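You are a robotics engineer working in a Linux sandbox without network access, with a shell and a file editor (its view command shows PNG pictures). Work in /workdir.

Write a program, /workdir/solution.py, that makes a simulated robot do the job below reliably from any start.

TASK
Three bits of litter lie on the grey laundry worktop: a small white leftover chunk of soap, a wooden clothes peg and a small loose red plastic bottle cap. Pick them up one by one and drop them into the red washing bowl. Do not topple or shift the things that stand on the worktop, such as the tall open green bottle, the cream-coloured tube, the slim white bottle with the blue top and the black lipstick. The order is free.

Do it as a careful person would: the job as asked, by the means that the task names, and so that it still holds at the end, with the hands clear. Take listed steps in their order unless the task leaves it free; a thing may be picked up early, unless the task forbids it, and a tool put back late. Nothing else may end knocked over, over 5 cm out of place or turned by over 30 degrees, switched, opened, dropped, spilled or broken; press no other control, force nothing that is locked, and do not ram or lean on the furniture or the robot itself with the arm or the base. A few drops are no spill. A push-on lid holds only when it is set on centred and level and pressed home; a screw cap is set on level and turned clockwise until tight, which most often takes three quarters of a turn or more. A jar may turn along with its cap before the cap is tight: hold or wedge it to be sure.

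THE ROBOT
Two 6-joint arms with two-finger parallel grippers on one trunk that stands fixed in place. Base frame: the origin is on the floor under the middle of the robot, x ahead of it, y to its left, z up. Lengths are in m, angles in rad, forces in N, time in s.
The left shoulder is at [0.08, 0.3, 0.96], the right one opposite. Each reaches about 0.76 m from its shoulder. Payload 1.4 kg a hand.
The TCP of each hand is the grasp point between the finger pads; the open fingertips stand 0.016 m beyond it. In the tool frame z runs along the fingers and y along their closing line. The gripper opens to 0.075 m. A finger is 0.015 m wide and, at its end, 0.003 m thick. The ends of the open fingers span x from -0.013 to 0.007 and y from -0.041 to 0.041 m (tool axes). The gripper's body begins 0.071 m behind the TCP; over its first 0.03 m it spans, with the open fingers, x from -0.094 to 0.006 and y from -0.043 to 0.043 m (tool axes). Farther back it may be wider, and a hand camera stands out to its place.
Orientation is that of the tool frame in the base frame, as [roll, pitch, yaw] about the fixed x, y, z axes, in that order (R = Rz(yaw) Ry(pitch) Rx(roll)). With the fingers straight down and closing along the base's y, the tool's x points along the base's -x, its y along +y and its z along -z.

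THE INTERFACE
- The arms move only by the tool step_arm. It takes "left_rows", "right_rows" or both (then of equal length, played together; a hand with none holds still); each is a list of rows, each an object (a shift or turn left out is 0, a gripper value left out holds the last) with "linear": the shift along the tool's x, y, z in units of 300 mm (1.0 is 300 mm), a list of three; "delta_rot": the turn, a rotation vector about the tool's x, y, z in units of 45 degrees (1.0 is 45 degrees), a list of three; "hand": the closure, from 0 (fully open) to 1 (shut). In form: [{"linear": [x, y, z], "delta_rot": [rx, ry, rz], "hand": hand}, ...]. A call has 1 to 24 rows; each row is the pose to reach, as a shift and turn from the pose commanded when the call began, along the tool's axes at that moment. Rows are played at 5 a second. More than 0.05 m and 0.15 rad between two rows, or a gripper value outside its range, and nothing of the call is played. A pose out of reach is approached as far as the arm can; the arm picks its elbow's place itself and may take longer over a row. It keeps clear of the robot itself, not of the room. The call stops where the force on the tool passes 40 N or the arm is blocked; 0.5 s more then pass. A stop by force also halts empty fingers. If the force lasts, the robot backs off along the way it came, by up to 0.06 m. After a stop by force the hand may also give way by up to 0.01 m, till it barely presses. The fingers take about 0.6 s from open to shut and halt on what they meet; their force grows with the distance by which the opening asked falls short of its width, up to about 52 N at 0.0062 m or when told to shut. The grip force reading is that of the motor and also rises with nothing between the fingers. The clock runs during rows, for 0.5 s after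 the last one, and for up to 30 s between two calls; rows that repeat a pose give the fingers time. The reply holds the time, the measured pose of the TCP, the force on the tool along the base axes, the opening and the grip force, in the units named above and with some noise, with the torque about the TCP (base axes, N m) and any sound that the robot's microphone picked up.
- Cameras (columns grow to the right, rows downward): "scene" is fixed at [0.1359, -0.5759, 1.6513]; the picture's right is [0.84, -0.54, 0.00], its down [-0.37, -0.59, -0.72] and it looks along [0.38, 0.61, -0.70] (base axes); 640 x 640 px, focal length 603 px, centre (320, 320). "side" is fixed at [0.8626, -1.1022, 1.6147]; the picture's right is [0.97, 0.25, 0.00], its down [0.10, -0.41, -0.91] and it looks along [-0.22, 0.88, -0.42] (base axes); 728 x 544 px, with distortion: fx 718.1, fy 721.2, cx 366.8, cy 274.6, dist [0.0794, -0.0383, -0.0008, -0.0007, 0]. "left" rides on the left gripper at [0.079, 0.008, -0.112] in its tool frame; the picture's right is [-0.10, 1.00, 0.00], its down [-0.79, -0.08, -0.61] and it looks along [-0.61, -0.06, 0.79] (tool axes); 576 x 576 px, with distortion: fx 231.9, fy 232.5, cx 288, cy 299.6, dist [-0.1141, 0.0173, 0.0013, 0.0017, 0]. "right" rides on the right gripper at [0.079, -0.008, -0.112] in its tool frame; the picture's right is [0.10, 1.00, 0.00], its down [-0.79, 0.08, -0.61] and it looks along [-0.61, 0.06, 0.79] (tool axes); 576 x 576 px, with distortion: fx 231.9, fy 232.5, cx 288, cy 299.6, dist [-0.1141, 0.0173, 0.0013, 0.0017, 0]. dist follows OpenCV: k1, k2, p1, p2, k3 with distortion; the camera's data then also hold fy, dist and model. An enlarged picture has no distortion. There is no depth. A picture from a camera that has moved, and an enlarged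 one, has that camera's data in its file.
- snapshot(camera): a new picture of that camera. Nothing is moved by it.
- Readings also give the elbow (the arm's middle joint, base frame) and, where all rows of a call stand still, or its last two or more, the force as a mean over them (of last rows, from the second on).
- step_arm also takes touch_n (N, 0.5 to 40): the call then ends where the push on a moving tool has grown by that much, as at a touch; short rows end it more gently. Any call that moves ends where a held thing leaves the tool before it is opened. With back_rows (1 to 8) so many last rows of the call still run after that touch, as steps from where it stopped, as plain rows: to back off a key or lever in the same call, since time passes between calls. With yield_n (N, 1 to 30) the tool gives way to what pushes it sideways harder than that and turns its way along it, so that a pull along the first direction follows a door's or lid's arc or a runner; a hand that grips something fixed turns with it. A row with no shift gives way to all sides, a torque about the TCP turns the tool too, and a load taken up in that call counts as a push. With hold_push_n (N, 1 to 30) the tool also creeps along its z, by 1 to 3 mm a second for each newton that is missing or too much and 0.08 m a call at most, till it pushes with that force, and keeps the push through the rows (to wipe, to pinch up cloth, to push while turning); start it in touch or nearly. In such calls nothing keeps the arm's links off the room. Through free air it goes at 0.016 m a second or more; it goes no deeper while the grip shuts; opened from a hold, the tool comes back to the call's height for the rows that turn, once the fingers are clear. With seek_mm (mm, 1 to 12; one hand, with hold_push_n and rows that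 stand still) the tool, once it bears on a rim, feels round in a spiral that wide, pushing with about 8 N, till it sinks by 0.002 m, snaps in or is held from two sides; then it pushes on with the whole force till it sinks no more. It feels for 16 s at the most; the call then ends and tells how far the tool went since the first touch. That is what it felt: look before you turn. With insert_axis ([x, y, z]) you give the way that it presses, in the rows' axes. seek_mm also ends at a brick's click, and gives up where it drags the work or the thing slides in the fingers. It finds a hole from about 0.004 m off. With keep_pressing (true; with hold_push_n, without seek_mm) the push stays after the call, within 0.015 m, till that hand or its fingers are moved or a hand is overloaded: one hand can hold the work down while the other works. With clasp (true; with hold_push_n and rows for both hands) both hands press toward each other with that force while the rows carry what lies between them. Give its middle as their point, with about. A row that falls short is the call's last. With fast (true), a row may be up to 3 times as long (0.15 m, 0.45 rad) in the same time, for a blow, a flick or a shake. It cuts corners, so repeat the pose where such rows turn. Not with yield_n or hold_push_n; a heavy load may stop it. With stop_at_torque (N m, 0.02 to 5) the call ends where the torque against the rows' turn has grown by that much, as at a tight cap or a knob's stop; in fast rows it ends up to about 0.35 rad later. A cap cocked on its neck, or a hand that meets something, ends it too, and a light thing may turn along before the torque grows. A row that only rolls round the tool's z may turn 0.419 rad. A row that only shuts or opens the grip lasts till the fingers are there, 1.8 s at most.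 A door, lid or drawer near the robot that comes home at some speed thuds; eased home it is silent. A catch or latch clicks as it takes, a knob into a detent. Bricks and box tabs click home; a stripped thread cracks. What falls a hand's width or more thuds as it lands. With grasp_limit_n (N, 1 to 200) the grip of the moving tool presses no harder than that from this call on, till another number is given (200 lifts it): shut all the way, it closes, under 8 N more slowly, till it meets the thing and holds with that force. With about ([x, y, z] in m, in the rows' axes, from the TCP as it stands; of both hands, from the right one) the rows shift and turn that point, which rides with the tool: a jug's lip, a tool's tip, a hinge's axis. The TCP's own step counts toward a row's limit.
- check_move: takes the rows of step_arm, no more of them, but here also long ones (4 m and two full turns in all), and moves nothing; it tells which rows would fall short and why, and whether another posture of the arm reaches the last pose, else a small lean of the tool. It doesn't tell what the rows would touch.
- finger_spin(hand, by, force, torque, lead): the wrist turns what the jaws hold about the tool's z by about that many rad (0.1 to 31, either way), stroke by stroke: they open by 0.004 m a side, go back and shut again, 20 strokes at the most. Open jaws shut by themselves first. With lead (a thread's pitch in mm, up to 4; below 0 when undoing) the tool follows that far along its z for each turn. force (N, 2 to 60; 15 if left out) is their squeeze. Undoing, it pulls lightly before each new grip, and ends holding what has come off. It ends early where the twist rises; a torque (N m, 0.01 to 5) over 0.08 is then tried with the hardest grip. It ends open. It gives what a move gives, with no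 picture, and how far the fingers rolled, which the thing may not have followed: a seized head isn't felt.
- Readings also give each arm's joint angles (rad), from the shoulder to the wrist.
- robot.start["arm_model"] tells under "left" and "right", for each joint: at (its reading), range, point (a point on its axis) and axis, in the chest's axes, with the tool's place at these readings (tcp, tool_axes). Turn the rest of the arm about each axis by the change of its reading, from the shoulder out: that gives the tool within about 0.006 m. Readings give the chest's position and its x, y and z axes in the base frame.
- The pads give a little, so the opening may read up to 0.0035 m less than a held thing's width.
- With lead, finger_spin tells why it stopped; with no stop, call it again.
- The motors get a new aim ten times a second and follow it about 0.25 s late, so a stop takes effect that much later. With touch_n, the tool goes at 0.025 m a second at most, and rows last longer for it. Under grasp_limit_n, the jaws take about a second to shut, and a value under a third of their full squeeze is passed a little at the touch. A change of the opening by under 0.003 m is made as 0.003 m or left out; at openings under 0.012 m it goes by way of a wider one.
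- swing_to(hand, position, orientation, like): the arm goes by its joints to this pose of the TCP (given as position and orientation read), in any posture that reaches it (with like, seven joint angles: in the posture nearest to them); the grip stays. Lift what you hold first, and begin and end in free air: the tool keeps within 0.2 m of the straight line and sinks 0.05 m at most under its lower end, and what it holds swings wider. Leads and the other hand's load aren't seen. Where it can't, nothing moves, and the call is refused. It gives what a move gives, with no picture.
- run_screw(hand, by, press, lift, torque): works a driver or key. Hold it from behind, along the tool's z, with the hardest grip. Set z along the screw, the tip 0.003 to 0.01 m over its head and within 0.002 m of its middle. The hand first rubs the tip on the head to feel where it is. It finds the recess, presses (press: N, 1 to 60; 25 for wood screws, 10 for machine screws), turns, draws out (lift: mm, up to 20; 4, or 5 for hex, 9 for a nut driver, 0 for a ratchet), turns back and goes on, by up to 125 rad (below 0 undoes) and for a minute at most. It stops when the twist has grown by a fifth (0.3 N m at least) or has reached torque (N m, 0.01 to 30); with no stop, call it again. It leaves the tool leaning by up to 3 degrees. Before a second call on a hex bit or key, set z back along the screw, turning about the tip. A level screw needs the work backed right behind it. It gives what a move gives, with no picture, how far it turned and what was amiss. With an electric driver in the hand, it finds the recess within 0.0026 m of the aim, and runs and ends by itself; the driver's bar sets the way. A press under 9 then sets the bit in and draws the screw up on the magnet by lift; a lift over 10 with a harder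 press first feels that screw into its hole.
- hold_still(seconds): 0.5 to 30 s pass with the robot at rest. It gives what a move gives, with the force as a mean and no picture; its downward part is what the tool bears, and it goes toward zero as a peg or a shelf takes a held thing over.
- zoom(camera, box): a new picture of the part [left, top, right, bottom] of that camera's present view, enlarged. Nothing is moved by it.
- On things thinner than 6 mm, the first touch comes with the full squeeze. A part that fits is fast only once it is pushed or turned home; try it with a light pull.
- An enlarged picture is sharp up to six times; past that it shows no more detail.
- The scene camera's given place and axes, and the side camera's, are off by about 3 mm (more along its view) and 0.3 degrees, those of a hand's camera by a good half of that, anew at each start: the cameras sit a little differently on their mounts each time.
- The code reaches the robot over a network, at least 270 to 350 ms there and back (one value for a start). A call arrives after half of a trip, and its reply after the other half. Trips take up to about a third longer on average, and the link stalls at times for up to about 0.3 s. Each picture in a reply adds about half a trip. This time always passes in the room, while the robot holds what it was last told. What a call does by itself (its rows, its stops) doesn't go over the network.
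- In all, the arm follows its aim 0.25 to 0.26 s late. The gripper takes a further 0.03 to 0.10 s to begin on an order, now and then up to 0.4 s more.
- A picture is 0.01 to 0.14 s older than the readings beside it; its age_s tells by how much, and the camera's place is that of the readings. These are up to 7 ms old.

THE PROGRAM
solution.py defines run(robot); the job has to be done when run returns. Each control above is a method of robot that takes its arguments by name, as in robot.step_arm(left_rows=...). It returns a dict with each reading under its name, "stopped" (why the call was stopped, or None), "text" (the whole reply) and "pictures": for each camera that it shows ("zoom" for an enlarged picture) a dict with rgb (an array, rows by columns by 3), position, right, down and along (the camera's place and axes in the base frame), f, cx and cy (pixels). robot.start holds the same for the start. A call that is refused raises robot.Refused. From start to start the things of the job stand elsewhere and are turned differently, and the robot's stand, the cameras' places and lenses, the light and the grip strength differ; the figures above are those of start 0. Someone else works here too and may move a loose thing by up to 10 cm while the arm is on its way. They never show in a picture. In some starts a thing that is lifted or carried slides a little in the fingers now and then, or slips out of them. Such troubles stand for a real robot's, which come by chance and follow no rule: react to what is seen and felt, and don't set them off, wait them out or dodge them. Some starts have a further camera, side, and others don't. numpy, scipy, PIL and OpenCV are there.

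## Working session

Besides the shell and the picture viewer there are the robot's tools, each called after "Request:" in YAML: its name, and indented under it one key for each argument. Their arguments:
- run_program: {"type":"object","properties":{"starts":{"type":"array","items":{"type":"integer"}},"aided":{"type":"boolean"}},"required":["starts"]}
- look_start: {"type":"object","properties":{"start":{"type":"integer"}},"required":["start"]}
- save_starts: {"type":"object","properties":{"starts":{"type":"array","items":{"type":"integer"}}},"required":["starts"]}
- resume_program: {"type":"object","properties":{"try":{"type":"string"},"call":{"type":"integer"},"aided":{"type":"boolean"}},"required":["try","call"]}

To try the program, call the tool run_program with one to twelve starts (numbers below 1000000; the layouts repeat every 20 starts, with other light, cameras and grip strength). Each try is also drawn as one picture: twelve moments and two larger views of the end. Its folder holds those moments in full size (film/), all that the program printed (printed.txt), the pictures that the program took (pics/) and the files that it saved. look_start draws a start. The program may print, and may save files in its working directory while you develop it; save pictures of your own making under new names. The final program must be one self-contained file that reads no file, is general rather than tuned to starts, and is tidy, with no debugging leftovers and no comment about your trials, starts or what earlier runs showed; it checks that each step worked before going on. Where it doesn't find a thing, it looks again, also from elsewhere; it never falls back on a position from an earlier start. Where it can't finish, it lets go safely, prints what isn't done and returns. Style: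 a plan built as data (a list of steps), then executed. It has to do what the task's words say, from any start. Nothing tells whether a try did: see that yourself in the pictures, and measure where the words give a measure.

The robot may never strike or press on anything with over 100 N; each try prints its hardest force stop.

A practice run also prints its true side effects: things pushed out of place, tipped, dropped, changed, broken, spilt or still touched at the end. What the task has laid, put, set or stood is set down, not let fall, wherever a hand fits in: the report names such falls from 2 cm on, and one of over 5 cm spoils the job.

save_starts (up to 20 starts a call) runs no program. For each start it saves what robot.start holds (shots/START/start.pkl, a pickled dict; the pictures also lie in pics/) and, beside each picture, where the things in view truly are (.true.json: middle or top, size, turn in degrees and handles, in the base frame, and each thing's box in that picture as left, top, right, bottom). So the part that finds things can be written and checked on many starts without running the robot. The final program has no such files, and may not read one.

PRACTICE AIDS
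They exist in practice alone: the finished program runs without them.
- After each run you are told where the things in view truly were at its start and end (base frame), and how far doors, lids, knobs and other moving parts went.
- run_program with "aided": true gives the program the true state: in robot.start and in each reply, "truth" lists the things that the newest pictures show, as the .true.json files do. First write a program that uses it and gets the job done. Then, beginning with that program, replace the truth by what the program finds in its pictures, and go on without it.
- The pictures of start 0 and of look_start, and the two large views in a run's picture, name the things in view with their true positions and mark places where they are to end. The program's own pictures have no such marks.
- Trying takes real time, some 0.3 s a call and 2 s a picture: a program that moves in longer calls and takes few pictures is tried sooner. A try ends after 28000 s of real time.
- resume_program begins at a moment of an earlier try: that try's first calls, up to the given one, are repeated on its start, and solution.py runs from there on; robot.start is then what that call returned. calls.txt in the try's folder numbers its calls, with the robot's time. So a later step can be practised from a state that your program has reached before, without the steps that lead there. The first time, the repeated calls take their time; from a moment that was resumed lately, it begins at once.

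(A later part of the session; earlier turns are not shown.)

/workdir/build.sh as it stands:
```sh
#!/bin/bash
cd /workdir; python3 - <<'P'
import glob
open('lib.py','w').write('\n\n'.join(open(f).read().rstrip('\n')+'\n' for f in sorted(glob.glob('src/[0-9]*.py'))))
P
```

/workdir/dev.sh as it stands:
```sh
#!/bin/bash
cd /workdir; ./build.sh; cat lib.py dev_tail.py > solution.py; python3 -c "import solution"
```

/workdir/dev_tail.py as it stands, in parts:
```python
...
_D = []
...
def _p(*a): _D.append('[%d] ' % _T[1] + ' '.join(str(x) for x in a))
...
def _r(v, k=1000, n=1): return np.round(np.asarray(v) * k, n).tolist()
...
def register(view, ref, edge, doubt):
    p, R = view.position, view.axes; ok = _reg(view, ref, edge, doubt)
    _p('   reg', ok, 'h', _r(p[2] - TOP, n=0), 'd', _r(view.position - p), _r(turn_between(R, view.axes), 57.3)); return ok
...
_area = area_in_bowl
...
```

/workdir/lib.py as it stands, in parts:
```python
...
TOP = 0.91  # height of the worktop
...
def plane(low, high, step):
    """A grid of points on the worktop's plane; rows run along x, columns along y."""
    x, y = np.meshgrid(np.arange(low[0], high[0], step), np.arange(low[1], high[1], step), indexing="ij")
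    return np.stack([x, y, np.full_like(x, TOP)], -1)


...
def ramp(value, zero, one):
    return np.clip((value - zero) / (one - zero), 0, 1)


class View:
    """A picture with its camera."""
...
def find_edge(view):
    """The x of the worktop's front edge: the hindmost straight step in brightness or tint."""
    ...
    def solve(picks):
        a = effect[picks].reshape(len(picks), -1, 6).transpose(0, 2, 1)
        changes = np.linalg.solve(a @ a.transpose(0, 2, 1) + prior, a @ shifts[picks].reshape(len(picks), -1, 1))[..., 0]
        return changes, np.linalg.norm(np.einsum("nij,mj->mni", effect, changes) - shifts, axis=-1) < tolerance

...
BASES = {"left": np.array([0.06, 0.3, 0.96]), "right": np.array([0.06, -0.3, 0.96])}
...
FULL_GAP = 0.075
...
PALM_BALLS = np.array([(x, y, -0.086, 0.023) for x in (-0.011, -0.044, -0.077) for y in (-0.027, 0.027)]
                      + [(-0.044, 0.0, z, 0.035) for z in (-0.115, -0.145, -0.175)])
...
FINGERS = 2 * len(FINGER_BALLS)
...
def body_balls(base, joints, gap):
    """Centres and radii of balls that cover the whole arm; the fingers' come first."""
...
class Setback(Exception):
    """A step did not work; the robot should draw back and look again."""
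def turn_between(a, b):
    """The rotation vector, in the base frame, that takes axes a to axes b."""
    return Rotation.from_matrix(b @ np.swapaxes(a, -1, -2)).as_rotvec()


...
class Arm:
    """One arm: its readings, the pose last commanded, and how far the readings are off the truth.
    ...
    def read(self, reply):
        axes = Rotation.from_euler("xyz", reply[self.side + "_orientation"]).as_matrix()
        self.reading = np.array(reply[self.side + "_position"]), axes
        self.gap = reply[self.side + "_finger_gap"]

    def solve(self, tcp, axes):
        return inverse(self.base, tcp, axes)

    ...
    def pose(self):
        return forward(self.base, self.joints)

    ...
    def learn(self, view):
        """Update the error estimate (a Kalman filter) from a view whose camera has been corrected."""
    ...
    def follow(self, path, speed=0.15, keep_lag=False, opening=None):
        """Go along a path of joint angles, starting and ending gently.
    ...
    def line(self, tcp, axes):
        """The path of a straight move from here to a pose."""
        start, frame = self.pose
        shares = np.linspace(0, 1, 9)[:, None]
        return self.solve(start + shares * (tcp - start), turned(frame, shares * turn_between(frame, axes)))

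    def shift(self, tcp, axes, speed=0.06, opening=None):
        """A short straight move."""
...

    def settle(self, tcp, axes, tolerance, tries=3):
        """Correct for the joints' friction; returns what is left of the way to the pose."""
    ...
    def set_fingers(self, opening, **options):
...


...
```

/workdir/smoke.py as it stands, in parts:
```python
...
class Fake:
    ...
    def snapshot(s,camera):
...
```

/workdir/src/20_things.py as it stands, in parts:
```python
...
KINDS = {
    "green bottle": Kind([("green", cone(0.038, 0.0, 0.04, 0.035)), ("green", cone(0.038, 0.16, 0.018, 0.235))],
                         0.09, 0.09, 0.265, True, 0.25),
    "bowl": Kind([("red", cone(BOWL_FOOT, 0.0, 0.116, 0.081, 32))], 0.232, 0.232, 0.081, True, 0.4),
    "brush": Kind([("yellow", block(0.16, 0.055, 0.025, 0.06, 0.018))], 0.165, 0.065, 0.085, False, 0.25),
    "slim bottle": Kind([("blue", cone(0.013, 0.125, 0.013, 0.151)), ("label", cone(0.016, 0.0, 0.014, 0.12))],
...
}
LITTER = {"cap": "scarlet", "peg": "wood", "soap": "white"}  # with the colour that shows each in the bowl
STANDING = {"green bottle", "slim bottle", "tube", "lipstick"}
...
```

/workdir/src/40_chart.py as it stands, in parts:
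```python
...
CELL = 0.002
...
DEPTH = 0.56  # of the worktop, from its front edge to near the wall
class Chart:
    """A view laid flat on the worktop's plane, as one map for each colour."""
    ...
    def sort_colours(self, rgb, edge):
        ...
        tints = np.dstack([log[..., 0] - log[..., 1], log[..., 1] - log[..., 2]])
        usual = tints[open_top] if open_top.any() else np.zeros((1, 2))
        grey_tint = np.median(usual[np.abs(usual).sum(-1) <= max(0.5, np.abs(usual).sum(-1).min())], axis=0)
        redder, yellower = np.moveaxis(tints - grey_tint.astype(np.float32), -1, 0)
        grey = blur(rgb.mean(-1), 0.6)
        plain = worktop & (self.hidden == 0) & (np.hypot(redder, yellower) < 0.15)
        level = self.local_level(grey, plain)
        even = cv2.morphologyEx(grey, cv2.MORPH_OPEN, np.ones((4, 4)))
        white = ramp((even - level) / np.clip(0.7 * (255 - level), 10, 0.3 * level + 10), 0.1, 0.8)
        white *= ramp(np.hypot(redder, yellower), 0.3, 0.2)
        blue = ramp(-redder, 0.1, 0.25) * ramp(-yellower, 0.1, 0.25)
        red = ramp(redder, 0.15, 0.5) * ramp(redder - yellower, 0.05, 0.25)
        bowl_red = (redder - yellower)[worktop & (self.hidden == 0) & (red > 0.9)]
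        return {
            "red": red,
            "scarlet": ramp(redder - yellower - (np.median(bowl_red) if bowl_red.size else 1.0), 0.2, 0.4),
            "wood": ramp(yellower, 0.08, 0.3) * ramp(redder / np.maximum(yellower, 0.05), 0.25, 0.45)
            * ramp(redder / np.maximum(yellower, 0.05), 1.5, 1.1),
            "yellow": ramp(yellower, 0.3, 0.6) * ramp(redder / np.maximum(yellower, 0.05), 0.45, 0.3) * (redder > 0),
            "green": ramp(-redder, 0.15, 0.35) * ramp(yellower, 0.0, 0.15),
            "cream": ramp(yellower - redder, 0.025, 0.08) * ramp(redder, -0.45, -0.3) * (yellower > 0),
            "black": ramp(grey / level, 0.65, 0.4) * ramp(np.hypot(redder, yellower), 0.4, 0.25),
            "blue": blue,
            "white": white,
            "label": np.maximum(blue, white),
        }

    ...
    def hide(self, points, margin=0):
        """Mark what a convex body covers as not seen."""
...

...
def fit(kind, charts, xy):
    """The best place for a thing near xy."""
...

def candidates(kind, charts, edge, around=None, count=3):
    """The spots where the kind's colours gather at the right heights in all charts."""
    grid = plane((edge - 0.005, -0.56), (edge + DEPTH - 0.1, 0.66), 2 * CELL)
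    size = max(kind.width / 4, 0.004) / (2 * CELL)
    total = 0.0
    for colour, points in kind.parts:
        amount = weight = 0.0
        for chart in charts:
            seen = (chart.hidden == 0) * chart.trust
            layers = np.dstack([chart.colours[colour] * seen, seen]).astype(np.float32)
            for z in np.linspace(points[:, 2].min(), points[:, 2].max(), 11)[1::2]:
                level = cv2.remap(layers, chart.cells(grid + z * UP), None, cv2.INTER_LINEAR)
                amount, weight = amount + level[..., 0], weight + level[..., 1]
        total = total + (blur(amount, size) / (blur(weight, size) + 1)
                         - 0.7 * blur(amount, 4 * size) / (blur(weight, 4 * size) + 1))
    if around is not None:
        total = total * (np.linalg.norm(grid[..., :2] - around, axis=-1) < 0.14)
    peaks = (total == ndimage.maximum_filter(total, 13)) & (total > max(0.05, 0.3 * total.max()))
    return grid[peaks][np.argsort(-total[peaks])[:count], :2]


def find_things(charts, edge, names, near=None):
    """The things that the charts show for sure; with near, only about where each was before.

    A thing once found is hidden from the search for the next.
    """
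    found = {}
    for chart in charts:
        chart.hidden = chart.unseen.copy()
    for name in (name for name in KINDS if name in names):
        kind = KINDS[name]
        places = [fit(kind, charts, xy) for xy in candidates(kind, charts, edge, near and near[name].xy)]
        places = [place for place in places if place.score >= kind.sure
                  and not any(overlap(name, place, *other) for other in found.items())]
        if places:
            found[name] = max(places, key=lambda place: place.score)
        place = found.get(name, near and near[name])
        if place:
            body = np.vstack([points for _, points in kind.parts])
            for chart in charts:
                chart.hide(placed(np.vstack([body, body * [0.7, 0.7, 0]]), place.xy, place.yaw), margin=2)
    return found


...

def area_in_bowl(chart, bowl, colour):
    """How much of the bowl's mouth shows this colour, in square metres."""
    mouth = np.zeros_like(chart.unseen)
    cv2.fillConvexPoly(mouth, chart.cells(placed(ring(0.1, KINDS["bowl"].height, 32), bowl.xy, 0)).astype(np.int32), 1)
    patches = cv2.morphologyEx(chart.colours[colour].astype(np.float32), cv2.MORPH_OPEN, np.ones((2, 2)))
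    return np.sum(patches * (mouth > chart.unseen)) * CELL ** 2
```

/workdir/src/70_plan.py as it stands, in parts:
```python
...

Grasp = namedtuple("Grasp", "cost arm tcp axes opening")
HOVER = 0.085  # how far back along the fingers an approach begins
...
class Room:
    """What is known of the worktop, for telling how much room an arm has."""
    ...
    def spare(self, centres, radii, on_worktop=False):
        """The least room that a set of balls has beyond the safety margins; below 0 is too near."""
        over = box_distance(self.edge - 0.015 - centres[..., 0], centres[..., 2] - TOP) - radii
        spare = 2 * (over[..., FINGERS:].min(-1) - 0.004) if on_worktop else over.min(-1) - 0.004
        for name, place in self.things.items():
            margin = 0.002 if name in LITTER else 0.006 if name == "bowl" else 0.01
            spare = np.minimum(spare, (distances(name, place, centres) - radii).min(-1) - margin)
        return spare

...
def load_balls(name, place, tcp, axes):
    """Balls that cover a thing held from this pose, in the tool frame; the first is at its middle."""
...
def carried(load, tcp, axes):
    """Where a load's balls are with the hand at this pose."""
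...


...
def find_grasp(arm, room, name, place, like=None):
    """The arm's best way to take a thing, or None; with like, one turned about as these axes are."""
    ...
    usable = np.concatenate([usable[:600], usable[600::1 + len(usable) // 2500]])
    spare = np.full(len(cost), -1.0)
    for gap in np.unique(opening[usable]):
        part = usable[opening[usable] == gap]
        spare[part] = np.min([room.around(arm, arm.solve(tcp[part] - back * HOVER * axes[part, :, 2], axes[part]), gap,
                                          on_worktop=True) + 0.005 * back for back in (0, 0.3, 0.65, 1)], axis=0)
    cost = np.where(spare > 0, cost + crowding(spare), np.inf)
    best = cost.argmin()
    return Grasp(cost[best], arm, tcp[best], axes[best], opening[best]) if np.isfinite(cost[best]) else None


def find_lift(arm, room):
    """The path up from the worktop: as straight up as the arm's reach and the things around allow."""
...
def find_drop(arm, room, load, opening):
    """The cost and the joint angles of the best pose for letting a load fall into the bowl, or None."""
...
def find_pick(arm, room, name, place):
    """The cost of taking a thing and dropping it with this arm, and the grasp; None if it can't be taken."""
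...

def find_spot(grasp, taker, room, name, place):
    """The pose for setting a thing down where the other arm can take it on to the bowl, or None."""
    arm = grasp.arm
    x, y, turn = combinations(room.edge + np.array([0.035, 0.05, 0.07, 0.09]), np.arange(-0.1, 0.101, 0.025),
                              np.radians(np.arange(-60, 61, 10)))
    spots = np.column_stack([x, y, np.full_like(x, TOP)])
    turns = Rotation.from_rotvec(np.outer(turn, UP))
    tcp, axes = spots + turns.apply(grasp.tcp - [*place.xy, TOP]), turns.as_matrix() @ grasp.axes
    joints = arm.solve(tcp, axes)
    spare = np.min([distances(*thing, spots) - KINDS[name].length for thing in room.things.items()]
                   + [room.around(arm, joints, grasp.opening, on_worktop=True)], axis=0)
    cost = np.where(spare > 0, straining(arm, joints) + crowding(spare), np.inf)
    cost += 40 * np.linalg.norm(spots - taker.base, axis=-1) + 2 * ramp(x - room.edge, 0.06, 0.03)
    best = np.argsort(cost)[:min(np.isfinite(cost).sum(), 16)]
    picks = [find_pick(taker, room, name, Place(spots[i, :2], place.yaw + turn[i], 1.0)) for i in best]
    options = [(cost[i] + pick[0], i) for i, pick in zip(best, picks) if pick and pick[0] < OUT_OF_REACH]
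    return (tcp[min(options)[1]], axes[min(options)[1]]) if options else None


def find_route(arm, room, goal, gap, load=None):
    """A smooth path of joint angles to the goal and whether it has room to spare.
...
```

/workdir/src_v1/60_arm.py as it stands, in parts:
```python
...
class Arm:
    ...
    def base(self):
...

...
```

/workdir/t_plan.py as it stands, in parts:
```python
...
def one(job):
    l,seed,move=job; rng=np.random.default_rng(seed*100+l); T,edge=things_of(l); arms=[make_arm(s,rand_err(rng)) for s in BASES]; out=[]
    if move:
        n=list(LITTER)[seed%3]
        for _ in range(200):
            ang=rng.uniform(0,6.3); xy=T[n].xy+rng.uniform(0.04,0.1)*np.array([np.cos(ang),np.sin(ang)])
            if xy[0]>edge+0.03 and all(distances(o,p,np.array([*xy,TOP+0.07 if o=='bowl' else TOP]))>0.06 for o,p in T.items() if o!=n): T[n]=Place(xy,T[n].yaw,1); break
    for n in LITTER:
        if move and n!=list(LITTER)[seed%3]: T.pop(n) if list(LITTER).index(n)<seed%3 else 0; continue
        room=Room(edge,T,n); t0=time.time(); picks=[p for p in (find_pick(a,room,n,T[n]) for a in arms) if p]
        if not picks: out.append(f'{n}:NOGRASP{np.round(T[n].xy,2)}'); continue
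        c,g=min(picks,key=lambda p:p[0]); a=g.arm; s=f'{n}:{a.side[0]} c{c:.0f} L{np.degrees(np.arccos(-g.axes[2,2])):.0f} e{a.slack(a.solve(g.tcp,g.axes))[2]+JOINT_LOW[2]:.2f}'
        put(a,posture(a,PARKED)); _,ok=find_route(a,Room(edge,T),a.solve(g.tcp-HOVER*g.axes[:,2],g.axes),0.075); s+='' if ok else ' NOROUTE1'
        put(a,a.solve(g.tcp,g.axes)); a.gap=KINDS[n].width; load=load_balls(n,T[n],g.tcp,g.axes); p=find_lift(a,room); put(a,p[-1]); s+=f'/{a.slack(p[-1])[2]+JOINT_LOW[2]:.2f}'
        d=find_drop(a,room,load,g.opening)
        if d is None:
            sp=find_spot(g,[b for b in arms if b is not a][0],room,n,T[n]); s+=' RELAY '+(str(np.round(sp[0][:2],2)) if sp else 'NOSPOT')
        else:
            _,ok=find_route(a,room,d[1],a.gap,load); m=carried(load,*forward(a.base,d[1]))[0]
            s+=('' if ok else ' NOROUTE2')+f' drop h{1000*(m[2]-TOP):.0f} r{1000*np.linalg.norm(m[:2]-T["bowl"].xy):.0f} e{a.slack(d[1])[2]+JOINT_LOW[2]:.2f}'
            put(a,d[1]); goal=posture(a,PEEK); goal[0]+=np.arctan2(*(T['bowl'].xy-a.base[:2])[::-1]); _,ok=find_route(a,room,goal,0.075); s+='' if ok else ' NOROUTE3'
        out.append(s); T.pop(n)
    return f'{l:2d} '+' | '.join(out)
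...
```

```bash
cd /workdir; python3 - <<'E'
import re
s=open('src/20_things.py').read()
s=s.replace('''LITTER = {"cap": "scarlet", "peg": "wood", "soap": "white"}  # with the colour that shows each in the bowl''',
'''# The heaviest goes first, so that it can't knock the others out. Each has the colour that shows it in the bowl.
LITTER = {"soap": "pale", "cap": "scarlet", "peg": "wood"}''')
open('src/20_things.py','w').write(s)

s=open('src/40_chart.py').read()
s=s.replace('''        white = ramp((even - level) / np.clip(0.7 * (255 - level), 10, 0.3 * level + 10), 0.1, 0.8)
        white *= ramp(np.hypot(redder, yellower), 0.3, 0.2)
''','''        pale = ramp(np.hypot(redder, yellower), 0.3, 0.2) * ramp(even / level, 0.55, 0.75)
        white = pale * ramp((even - level) / np.clip(0.7 * (255 - level), 10, 0.3 * level + 10), 0.1, 0.8)
''')
s=s.replace('''            "white": white,
''','''            "pale": pale,
            "white": white,
''')
s=s.replace('''def candidates(kind, charts, edge, around=None, count=3):
    """The spots where the kind's colours gather at the right heights in all charts."""
    grid = plane((edge - 0.005, -0.56), (edge + DEPTH - 0.1, 0.66), 2 * CELL)
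''','''def candidates(name, charts, edge, around=None, count=3):
    """The spots where the thing's colours gather at the right heights in all charts."""
    kind = KINDS[name]
    grid = plane((edge - 0.005, -0.56), (edge + (0.32 if name in LITTER else DEPTH - 0.1), 0.66), 2 * CELL)
''')
s=s.replace("candidates(kind, charts, edge, near and near[name].xy)","candidates(name, charts, edge, near and near[name].xy)")
open('src/40_chart.py','w').write(s)

s=open('src/70_plan.py').read()
s=s.replace('Grasp = namedtuple("Grasp", "cost arm tcp axes opening")','Grasp = namedtuple("Grasp", "cost name arm tcp axes opening")')
s=s.replace("return Grasp(cost[best], arm, tcp[best]","return Grasp(cost[best], name, arm, tcp[best]")
s=s.replace('''margin = 0.002 if name in LITTER else 0.006 if name == "bowl" else 0.01''','''margin = 0.002 if name in LITTER else 0.01''')
s=s.replace('''def find_spot(grasp, taker, room, name, place):
    """The pose for setting a thing down where the other arm can take it on to the bowl, or None."""
    arm = grasp.arm
''','''def find_spot(grasp, taker, room, place):
    """The pose for setting a thing down where the other arm can take it on to the bowl, or None."""
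    name, arm = grasp.name, grasp.arm
''')
open('src/70_plan.py','w').write(s)
s=open('t_plan.py').read()
s=s.replace("room,n,T[n]); s+=' RELAY '","room,T[n]); s+=' RELAY '")
open('t_plan.py','w').write(s)
E
cat > src/80_job.py <<'E'
# --------------------------------------------------------------------------- the job

GRIP_FORCE = 20.0
EMPTY_GAP = 0.004
ROUNDS = 6
# Joint angles of the left arm; the right arm's are their mirror images.
PARKED = (1.0, 0.04, 1.68, 1.42, 0.0, 0.0)
LOOKOUTS = ((-0.27, 0.2, 0.85, 1.4, 0.07, -0.1), (-0.35, 0.3, 0.9, 0.8, 0.0, 1.8), (0.1, 0.2, 0.85, 1.4, -0.1, 0.1))
PEEK = (-0.1, 0.54, 0.72, 0.7, 0.0, 1.8)  # into the bowl; the swing counts from its bearing


def posture(arm, joints):
    return np.multiply(joints, 1 if arm.side == "left" else [-1, 1, 1, 1, -1, -1])


class Job:
    """What the robot knows, and the actions of the plan. An action raises Setback if it did not work."""

    def __init__(self, robot):
        self.robot = robot
        self.arms = [Arm(robot, side) for side in BASES]
        self.fixed_cameras = [name for name in ("scene", "side") if name in robot.start["pictures"]]
        self.edge = find_edge(View(robot.start["pictures"]["scene"]))
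        self.side_pose = None  # the side camera's, once matched to the scene camera
        self.references = []  # the fixed cameras' views of the worktop, to match the hands' pictures to
        self.things = {}  # the places of what is on the worktop
        self.binned = set()  # the litter that the last look into the bowl showed
        self.sought = set()  # the standing things that have been looked for from every lookout
        self.parked = set()
        self.calibrated = set()
        self.grasp = self.load = None

    # ---- looking

    def chart(self, view, carrier=None):
        """The view as a chart, less what the arms hide."""
        centres, radii = [], []
        for arm in self.arms:
            balls, sizes = body_balls(arm.base, arm.joints, arm.gap)
            count = FINGERS + len(PALM_BALLS) if arm is carrier else len(sizes)
            centres.extend(balls[:count])
            radii.extend(sizes[:count] + (0.001 if arm is carrier else 0.018))
        return Chart(view, self.edge, (centres, radii))

    def fixed_views(self):
        views = [View(self.robot.snapshot(camera=name)["pictures"][name]) for name in self.fixed_cameras]
        for view in views[1:]:
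            if self.side_pose:
                view.position, view.axes = self.side_pose
            elif register(view, views[0], self.edge, (0.008, 0.006)):
                self.side_pose = view.position, view.axes
        return views

    def hand_chart(self, arm):
        """What the hand's camera sees. The arm learns from it where it is, and looks again if surprised."""
        for _ in range(3):
            view, believed = arm.view(), arm.pose[0]
            known = arm in self.calibrated
            doubt = (0.03, 0.007) if known else (0.06, 0.012)
            if any(register(view, reference, self.edge, doubt) for reference in self.references):
                arm.learn(view)
                self.calibrated.add(arm)
            if not known or np.linalg.norm(arm.pose[0] - believed) < 0.008:
                break
        return self.chart(view, arm)

    def take_stock(self, charts):
        """Find the things anew. What stands about and isn't seen just now is still steered clear of."""
        standing = {name: place for name, place in self.things.items() if name not in (*LITTER, "bowl")}
        self.things = {**standing, **find_things(charts, self.edge, set(KINDS) - self.binned)}

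    def glance(self, arm, held=None):
        """See whether anything has been moved; returns the hand's chart."""
        charts = [self.hand_chart(arm)] + [self.chart(view) for view in self.fixed_views()]
        self.things.update(find_things(charts, self.edge, set(self.things) - {held}, near=self.things))
        return charts[0]

    def sight(self, name, chart):
        """Measure a bit of litter in a chart of the hand that is about to take it."""
        chart.hidden = chart.unseen.copy()
        place = fit(KINDS[name], [chart], self.things[name].xy)
        if place.score < 0.8 * KINDS[name].sure:
            raise Setback(f"the {name} is not where it was")
        self.things[name] = place

    def peek(self, arm):
        """Look down into the bowl and note what lies in it."""
        goal = posture(arm, PEEK)
        goal[0] += np.arctan2(*(self.things["bowl"].xy - arm.base[:2])[::-1])
        self.travel(arm, goal, FULL_GAP)
        chart = self.hand_chart(arm)
        bowl = fit(KINDS["bowl"], [chart], self.things["bowl"].xy)
        if bowl.score < KINDS["bowl"].sure:
            raise Setback("the bowl is not where it was")
        self.binned = {name for name, colour in LITTER.items()
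                       if name not in self.things and area_in_bowl(chart, bowl, colour) > 2e-4}

    # ---- moving

    def room(self, without=None):
        return Room(self.edge, self.things, without)

    def travel(self, arm, goal, opening):
        path, clear = find_route(arm, self.room(), goal, max(opening, arm.gap))
        if not clear:
            raise Setback("there is no free way for the arm")
        self.parked.discard(arm)
        arm.follow(path, opening=opening)

    def park(self, arm):
        """Take the arm out of the way: first back from the worktop's front, if it hangs below that."""
        if arm not in self.parked:
            tcp, axes = arm.pose
            if tcp[2] < TOP and 0.27 < tcp[0] < self.edge:
                arm.shift(np.array([0.27, tcp[1], tcp[2] + 0.01]), axes, speed=0.12)
            arm.follow(find_route(arm, self.room(), posture(arm, PARKED), arm.gap)[0], speed=0.17)
            self.parked.add(arm)

    def haul(self, goal):
        """Carry the held thing until the arm has these joint angles."""
        name, arm = self.grasp.name, self.grasp.arm
        path, clear = find_route(arm, self.room(name), goal, arm.gap, self.load)
        if not clear:
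            raise Setback(f"there is no free way for the {name}")
        arm.follow(path, speed=0.1)
        self.check_hold()

    def check_hold(self):
        if self.grasp.arm.gap < EMPTY_GAP:
            raise Setback(f"the {self.grasp.name} has slipped out of the fingers")

    def set_down(self, tcp, axes):
        """Lower the held thing onto the worktop, with the hand at this pose."""
        arm = self.grasp.arm
        self.haul(arm.solve(tcp - 0.6 * HOVER * axes[:, 2], axes))
        self.hand_chart(arm)
        arm.shift(tcp, axes, speed=0.04)
        arm.settle(tcp, axes, [0.006, 0.006, 0.002])
        self.load = None

    def let_go(self):
        """Set down what is still held, open the fingers and draw them back along themselves."""
        arm = self.grasp.arm
        if self.load is not None and arm.gap >= EMPTY_GAP:
            self.set_down(self.grasp.tcp, self.grasp.axes)
        if arm not in self.parked:
            arm.set_fingers(max(self.grasp.opening, arm.gap))
            tcp, axes = arm.pose
            missing = HOVER - (tcp[2] - TOP - 0.016) / max(-axes[2, 2], 0.3)
            if missing > 0.01 and tcp[0] > self.edge - 0.04:
                arm.follow(arm.line(tcp - missing * axes[:, 2], axes), speed=0.06)
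        self.things.pop(self.grasp.name, None)
        self.grasp = self.load = None

    def withdraw(self):
        """Let go and park both arms; False if they can't be. A move that is stopped is planned anew."""
        for attempt in range(4):
            if attempt == 2:  # what is held can't be set down, so the fingers open where they are
                self.load = None
            try:
                if self.grasp:
                    self.let_go()
                for arm in self.arms:
                    self.park(arm)
                return True
            except Setback as setback:
                print(f"Setback while drawing back: {setback}")
        return False

    # ---- the plan's actions

    def locate(self, name):
        """Find this bit of litter, the bowl and what stands about, if need be from several places."""
        for arm in self.arms:
            self.park(arm)
        self.references = self.fixed_views()
        self.edge = find_edge(self.references[0])
        charts = [self.chart(view) for view in self.references]
        self.take_stock(charts)
        for lookout in LOOKOUTS:
            wanted = {name, "bowl"} | (STANDING - self.sought)
            if wanted <= set(self.things) and self.calibrated == set(self.arms):
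                return
            for arm in self.arms:
                self.travel(arm, posture(arm, lookout), FULL_GAP)
                chart = self.hand_chart(arm)
                if arm in self.calibrated:
                    charts.append(chart)
                self.park(arm)
            self.take_stock(charts)
        self.sought = STANDING
        if "bowl" not in self.things:
            raise Setback("the bowl is not to be seen")
        if name not in self.things:
            for arm in self.arms:
                self.peek(arm)
                if name in self.binned:
                    return
                self.park(arm)
            raise Setback(f"the {name} is not to be seen")

    def choose(self, name):
        """Choose the arm and its grasp; an arm that also reaches the bowl goes first."""
        picks = [find_pick(arm, self.room(name), name, self.things[name]) for arm in self.arms
                 if arm in self.calibrated]
        if not any(picks):
            raise Setback(f"neither hand has room to take the {name}")
        self.grasp = min(filter(None, picks), key=lambda pick: pick[0])[1]

    def approach(self, name):
        """Bring the fingers over the thing, following it if it has been moved."""
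        for _ in range(4):
            *_, arm, tcp, axes, opening = self.grasp
            self.travel(arm, arm.solve(tcp - HOVER * axes[:, 2], axes), opening)
            self.sight(name, self.glance(arm))
            grasp = find_grasp(arm, self.room(name), name, self.things[name], like=axes)
            if grasp is None:
                raise Setback(f"the {arm.side} hand has no room to take the {name}")
            self.grasp = grasp
            if np.linalg.norm(grasp.tcp - tcp) < 0.02 and np.linalg.norm(turn_between(axes, grasp.axes)) < 0.2:
                return
        raise Setback(f"the {name} does not lie still")

    def descend(self, name):
        """Lower the open fingers around the thing, with a last look halfway."""
        *_, arm, tcp, axes, opening = self.grasp
        arm.shift(tcp - 0.55 * HOVER * axes[:, 2], axes, opening=opening)
        before = self.things[name]
        self.sight(name, self.hand_chart(arm))
        moved = self.things[name].xy - before.xy
        if np.linalg.norm(moved) > 0.012 or abs(np.sin(self.things[name].yaw - before.yaw)) > 0.25:
            raise Setback(f"the {name} has been moved")
        tcp = tcp + [*moved, 0]
        self.grasp = self.grasp._replace(tcp=tcp)
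        arm.settle(tcp - 0.5 * HOVER * axes[:, 2], axes, [0.003, 0.003, 0.008], tries=2)
        arm.shift(tcp, axes, speed=0.04)
        if np.linalg.norm(arm.settle(tcp, axes, [0.003, 0.003, 0.0012])) > 0.008:
            raise Setback(f"the fingers did not get down around the {name}")

    def grip(self, name):
        arm = self.grasp.arm
        arm.set_fingers(0.0, grasp_limit_n=GRIP_FORCE)
        if not EMPTY_GAP < arm.gap < self.grasp.opening - 0.005:
            raise Setback(f"the fingers shut to {1000 * arm.gap:.0f} mm, so they have not got the {name}")
        self.load = load_balls(name, self.things[name], *arm.pose)

    def lift(self, name):
        arm = self.grasp.arm
        arm.follow(find_lift(arm, self.room(name)), speed=0.06)
        self.check_hold()

    def carry(self, name):
        """Bring the thing over the bowl, and see that the bowl is still there."""
        arm = self.grasp.arm
        self.glance(arm, held=name)
        for _ in range(3):
            bowl = self.things["bowl"].xy
            drop = find_drop(arm, self.room(name), self.load, self.grasp.opening)
            if drop is None:
                self.hand_over(name)
                raise Setback(f"the {arm.side} hand does not reach the bowl")
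            self.haul(drop[1])
            self.glance(arm, held=name)
            if np.linalg.norm(self.things["bowl"].xy - bowl) < 0.015:
                return
        raise Setback("the bowl does not stand still")

    def hand_over(self, name):
        """Set the held thing down within the other arm's reach, if there is such a spot."""
        taker = next(arm for arm in self.arms if arm is not self.grasp.arm)
        spot = find_spot(self.grasp, taker, self.room(name), self.things[name])
        if spot:
            self.set_down(*spot)

    def release(self, name):
        arm = self.grasp.arm
        if np.linalg.norm(carried(self.load, *arm.pose)[0, :2] - self.things["bowl"].xy) > 0.085:
            raise Setback(f"the {name} is not over the bowl")
        self.load = None
        del self.things[name]
        arm.set_fingers(self.grasp.opening)
        if arm.gap < self.grasp.opening - 0.008:
            raise Setback("the fingers did not open")

    def confirm(self, name):
        arm, self.grasp = self.grasp.arm, None
        self.peek(arm)
        if name not in self.binned:
            raise Setback(f"the {name} does not show in the bowl")
        print(f"The {name} is in the bowl.")


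Step = namedtuple("Step", "action thing")
ACTIONS = (Job.locate, Job.choose, Job.approach, Job.descend, Job.grip, Job.lift, Job.carry, Job.release, Job.confirm)


def execute(job, plan):
    """Run the steps in turn and draw back; False if the arms are stuck.

    After a setback, the rest of that thing's steps are left for the next plan.
    """
    put_off = set()
    for action, thing in plan:
        if thing not in put_off | job.binned:
            try:
                action(job, thing)
            except Setback as setback:
                print(f"Setback with the {thing}: {setback}")
                put_off.add(thing)
                if not job.withdraw():
                    return False
    return job.withdraw()


def run(robot):
    job = Job(robot)
    for _ in range(ROUNDS):
        plan = [Step(action, thing) for thing in LITTER if thing not in job.binned for action in ACTIONS]
        if not plan or not execute(job, plan):
            break
    for thing in LITTER:
        if thing not in job.binned:
            print(f"Not done: the {thing} has not been seen in the bowl.")
    if job.parked != set(job.arms):
        print("Not done: an arm could not be drawn back.")
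E
python3 - <<'E'
s=open('/workdir/dev_tail.py').read()
s=s.replace('''def area_in_bowl(chart, bowl, colour):
    _p('   peek', _r(bowl.xy), round(float(bowl.score), 2), {c: round(float(1e4 * _area(chart, bowl, c)), 1) for c in LITTER.values()}); return _area(chart, bowl, colour)''','''def area_in_bowl(chart, bowl, colour):
    if not _D[-1].count('peek'): _p('   peek', _r(bowl.xy), round(float(bowl.score), 2), {c: round(float(1e4 * _area(chart, bowl, c)), 1) for c in LITTER.values()})
    return _area(chart, bowl, colour)''')
open('/workdir/dev_tail.py','w').write(s)
E
./dev.sh; python3 t_inbowl.py runs/011_start{1,4,8}; time python3 t_plan.py '[0]'
```

```text
runs/011_start1 046_left.png {'pale': np.float32(0.0), 'scarlet': np.float32(13.0), 'wood': np.float32(0.0)}
runs/011_start1 082_right.png {'pale': np.float32(0.0), 'scarlet': np.float32(14.4), 'wood': np.float32(11.5)}
runs/011_start1 114_right.png {'pale': np.float32(26.2), 'scarlet': np.float32(20.0), 'wood': np.float32(11.2)}
runs/011_start4 045_left.png {'pale': np.float32(0.0), 'scarlet': np.float32(13.2), 'wood': np.float32(0.0)}
runs/011_start4 081_left.png {'pale': np.float32(0.3), 'scarlet': np.float32(3.9), 'wood': np.float32(9.4)}
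runs/011_start4 113_right.png {'pale': np.float32(23.2), 'scarlet': np.float32(20.3), 'wood': np.float32(10.6)}
runs/011_start8 048_left.png {'pale': np.float32(0.0), 'scarlet': np.float32(15.3), 'wood': np.float32(0.0)}
runs/011_start8 081_right.png {'pale': np.float32(0.0), 'scarlet': np.float32(19.9), 'wood': np.float32(10.8)}
runs/011_start8 107_right.png {'pale': np.float32(25.9), 'scarlet': np.float32(23.3), 'wood': np.float32(11.1)}
 0 soap:r c3 L36 e0.73/0.78 drop h140 r30 e0.72 | cap:l c2 L32 e0.82/0.76 drop h135 r30 e0.72 | peg:r c3 L40 e0.84/0.80 drop h140 r30 e0.65
 1 soap:r c6 L48 e0.99/0.85 drop h140 r50 e0.56 | cap:l c3 L36 e0.75/0.70 drop h135 r30 e0.73 | peg:r c4 L36 e0.79/0.73 drop h145 r50 e0.60
 2 soap:l c4 L48 e0.74/0.70 drop h135 r15 e0.73 | cap:l c2 L28 e0.86/0.80 drop h130 r15 e0.68 | peg:l c2 L24 e1.01/0.82 drop h140 r15 e0.71
 3 soap:r c3 L36 e0.77/0.72 drop h140 r30 e0.71 | cap:l c2 L32 e0.76/0.70 drop h135 r30 e0.77 | peg:r c3 L28 e0.82/0.76 drop h140 r15 e0.71
 4 soap:r c5 L44 e1.27/1.37 drop h130 r30 e0.69 | cap:l c2 L28 e0.80/0.73 drop h135 r30 e0.73 | peg:l c3 L32 e0.87/0.80 drop h140 r15 e0.78
 5 soap:r c5 L32 e0.86/0.81 drop h140 r70 e0.58 | cap:l c4 L40 e0.71/0.73 drop h135 r30 e0.72 | peg:l c3 L36 e0.87/0.82 drop h140 r30 e0.68
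 6 soap:r c3 L32 e0.79/0.73 drop h140 r30 e0.70 | cap:l c2 L32 e0.77/0.71 drop h135 r30 e0.72 | peg:r c2 L24 e1.01/0.81 drop h140 r15 e0.69
 7 soap:r c4 L32 e0.72/0.74 drop h135 r30 e0.77 | cap:l c3 L36 e0.72/0.76 drop h130 r30 e0.64 | peg:l c3 L40 e0.75/0.71 drop h145 r30 e0.71
 8 soap:r c9 L56 e1.39/1.32 drop h135 r15 e0.77 | cap:l c2 L32 e0.84/0.78 drop h135 r30 e0.77 | peg:r c4 L44 e0.90/0.72 drop h140 r15 e0.66
 9 soap:r c6 L48 e0.57/0.72 drop h135 r15 e0.79 | cap:l c3 L36 e0.79/0.74 drop h130 r30 e0.66 | peg:l c4 L48 e0.72/0.69 drop h140 r30 e0.72
10 soap:l c4 L52 e0.70/0.68 drop h130 r15 e0.72 | cap:l c2 L32 e0.89/0.83 drop h135 r30 e0.73 | peg:l c3 L40 e0.85/0.79 drop h135 r15 e0.68
11 soap:l c4 L48 e0.65/0.78 drop h130 r15 e0.73 | cap:l c2 L32 e0.86/0.80 drop h135 r30 e0.80 | peg:l c3 L32 e0.71/0.65 drop h140 r15 e0.72
12 soap:r c4 L32 e0.88/0.83 drop h135 r30 e0.70 | cap:l c3 L36 e0.75/0.69 drop h130 r30 e0.67 | peg:r c3 L32 e0.81/0.75 drop h145 r30 e0.70
13 soap:r c5 L48 e0.93/0.80 drop h135 r15 e0.73 | cap:l c2 L28 e0.78/0.71 drop h135 r30 e0.70 | peg:r c3 L40 e0.70/0.76 drop h135 r15 e0.70
14 soap:r c6 L48 e0.64/0.75 drop h135 r15 e0.63 | cap:l c4 L40 e0.76/0.72 drop h135 r40 e0.57 | peg:l c3 L36 e0.72/0.75 drop h145 r30 e0.62
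15 soap:r c8 L21 e0.78/0.77 drop h145 r30 e0.71 | cap:l c2 L28 e0.80/0.73 drop h135 r30 e0.78 | peg:r c3 L28 e0.88/0.81 drop h145 r30 e0.71
16 soap:r c5 L40 e0.71/0.73 drop h130 r15 e0.72 | cap:l c3 L32 e0.72/0.74 drop h135 r30 e0.71 | peg:r c2 L24 e0.92/0.71 drop h140 r15 e0.70
17 soap:r c3 L32 e0.81/0.75 drop h140 r30 e0.77 | cap:l c3 L32 e0.72/0.74 drop h135 r30 e0.68 | peg:r c3 L36 e0.71/0.66 drop h140 r30 e0.70
18 soap:r c7 L48 e0.57/0.82 drop h140 r50 e0.53 | cap:l c3 L36 e0.76/0.71 drop h135 r30 e0.76 | peg:l c3 L40 e0.83/0.79 drop h140 r30 e0.74
19 soap:l c6 L48 e0.56/0.70 drop h140 r15 e0.66 | cap:l c3 L40 e0.75/0.70 drop h130 r30 e0.63 | peg:l c3 L40 e0.77/0.72 drop h140 r30 e0.71
real	0m45.889s
user	1m27.660s
sys	0m1.477s
```

```bash
cd /workdir; ./dev.sh; wc -l solution.py lib.py; ls runs | tail -3
```

```text
  1265 solution.py
  1191 lib.py
  2456 total
011_start1
011_start4
011_start8
```

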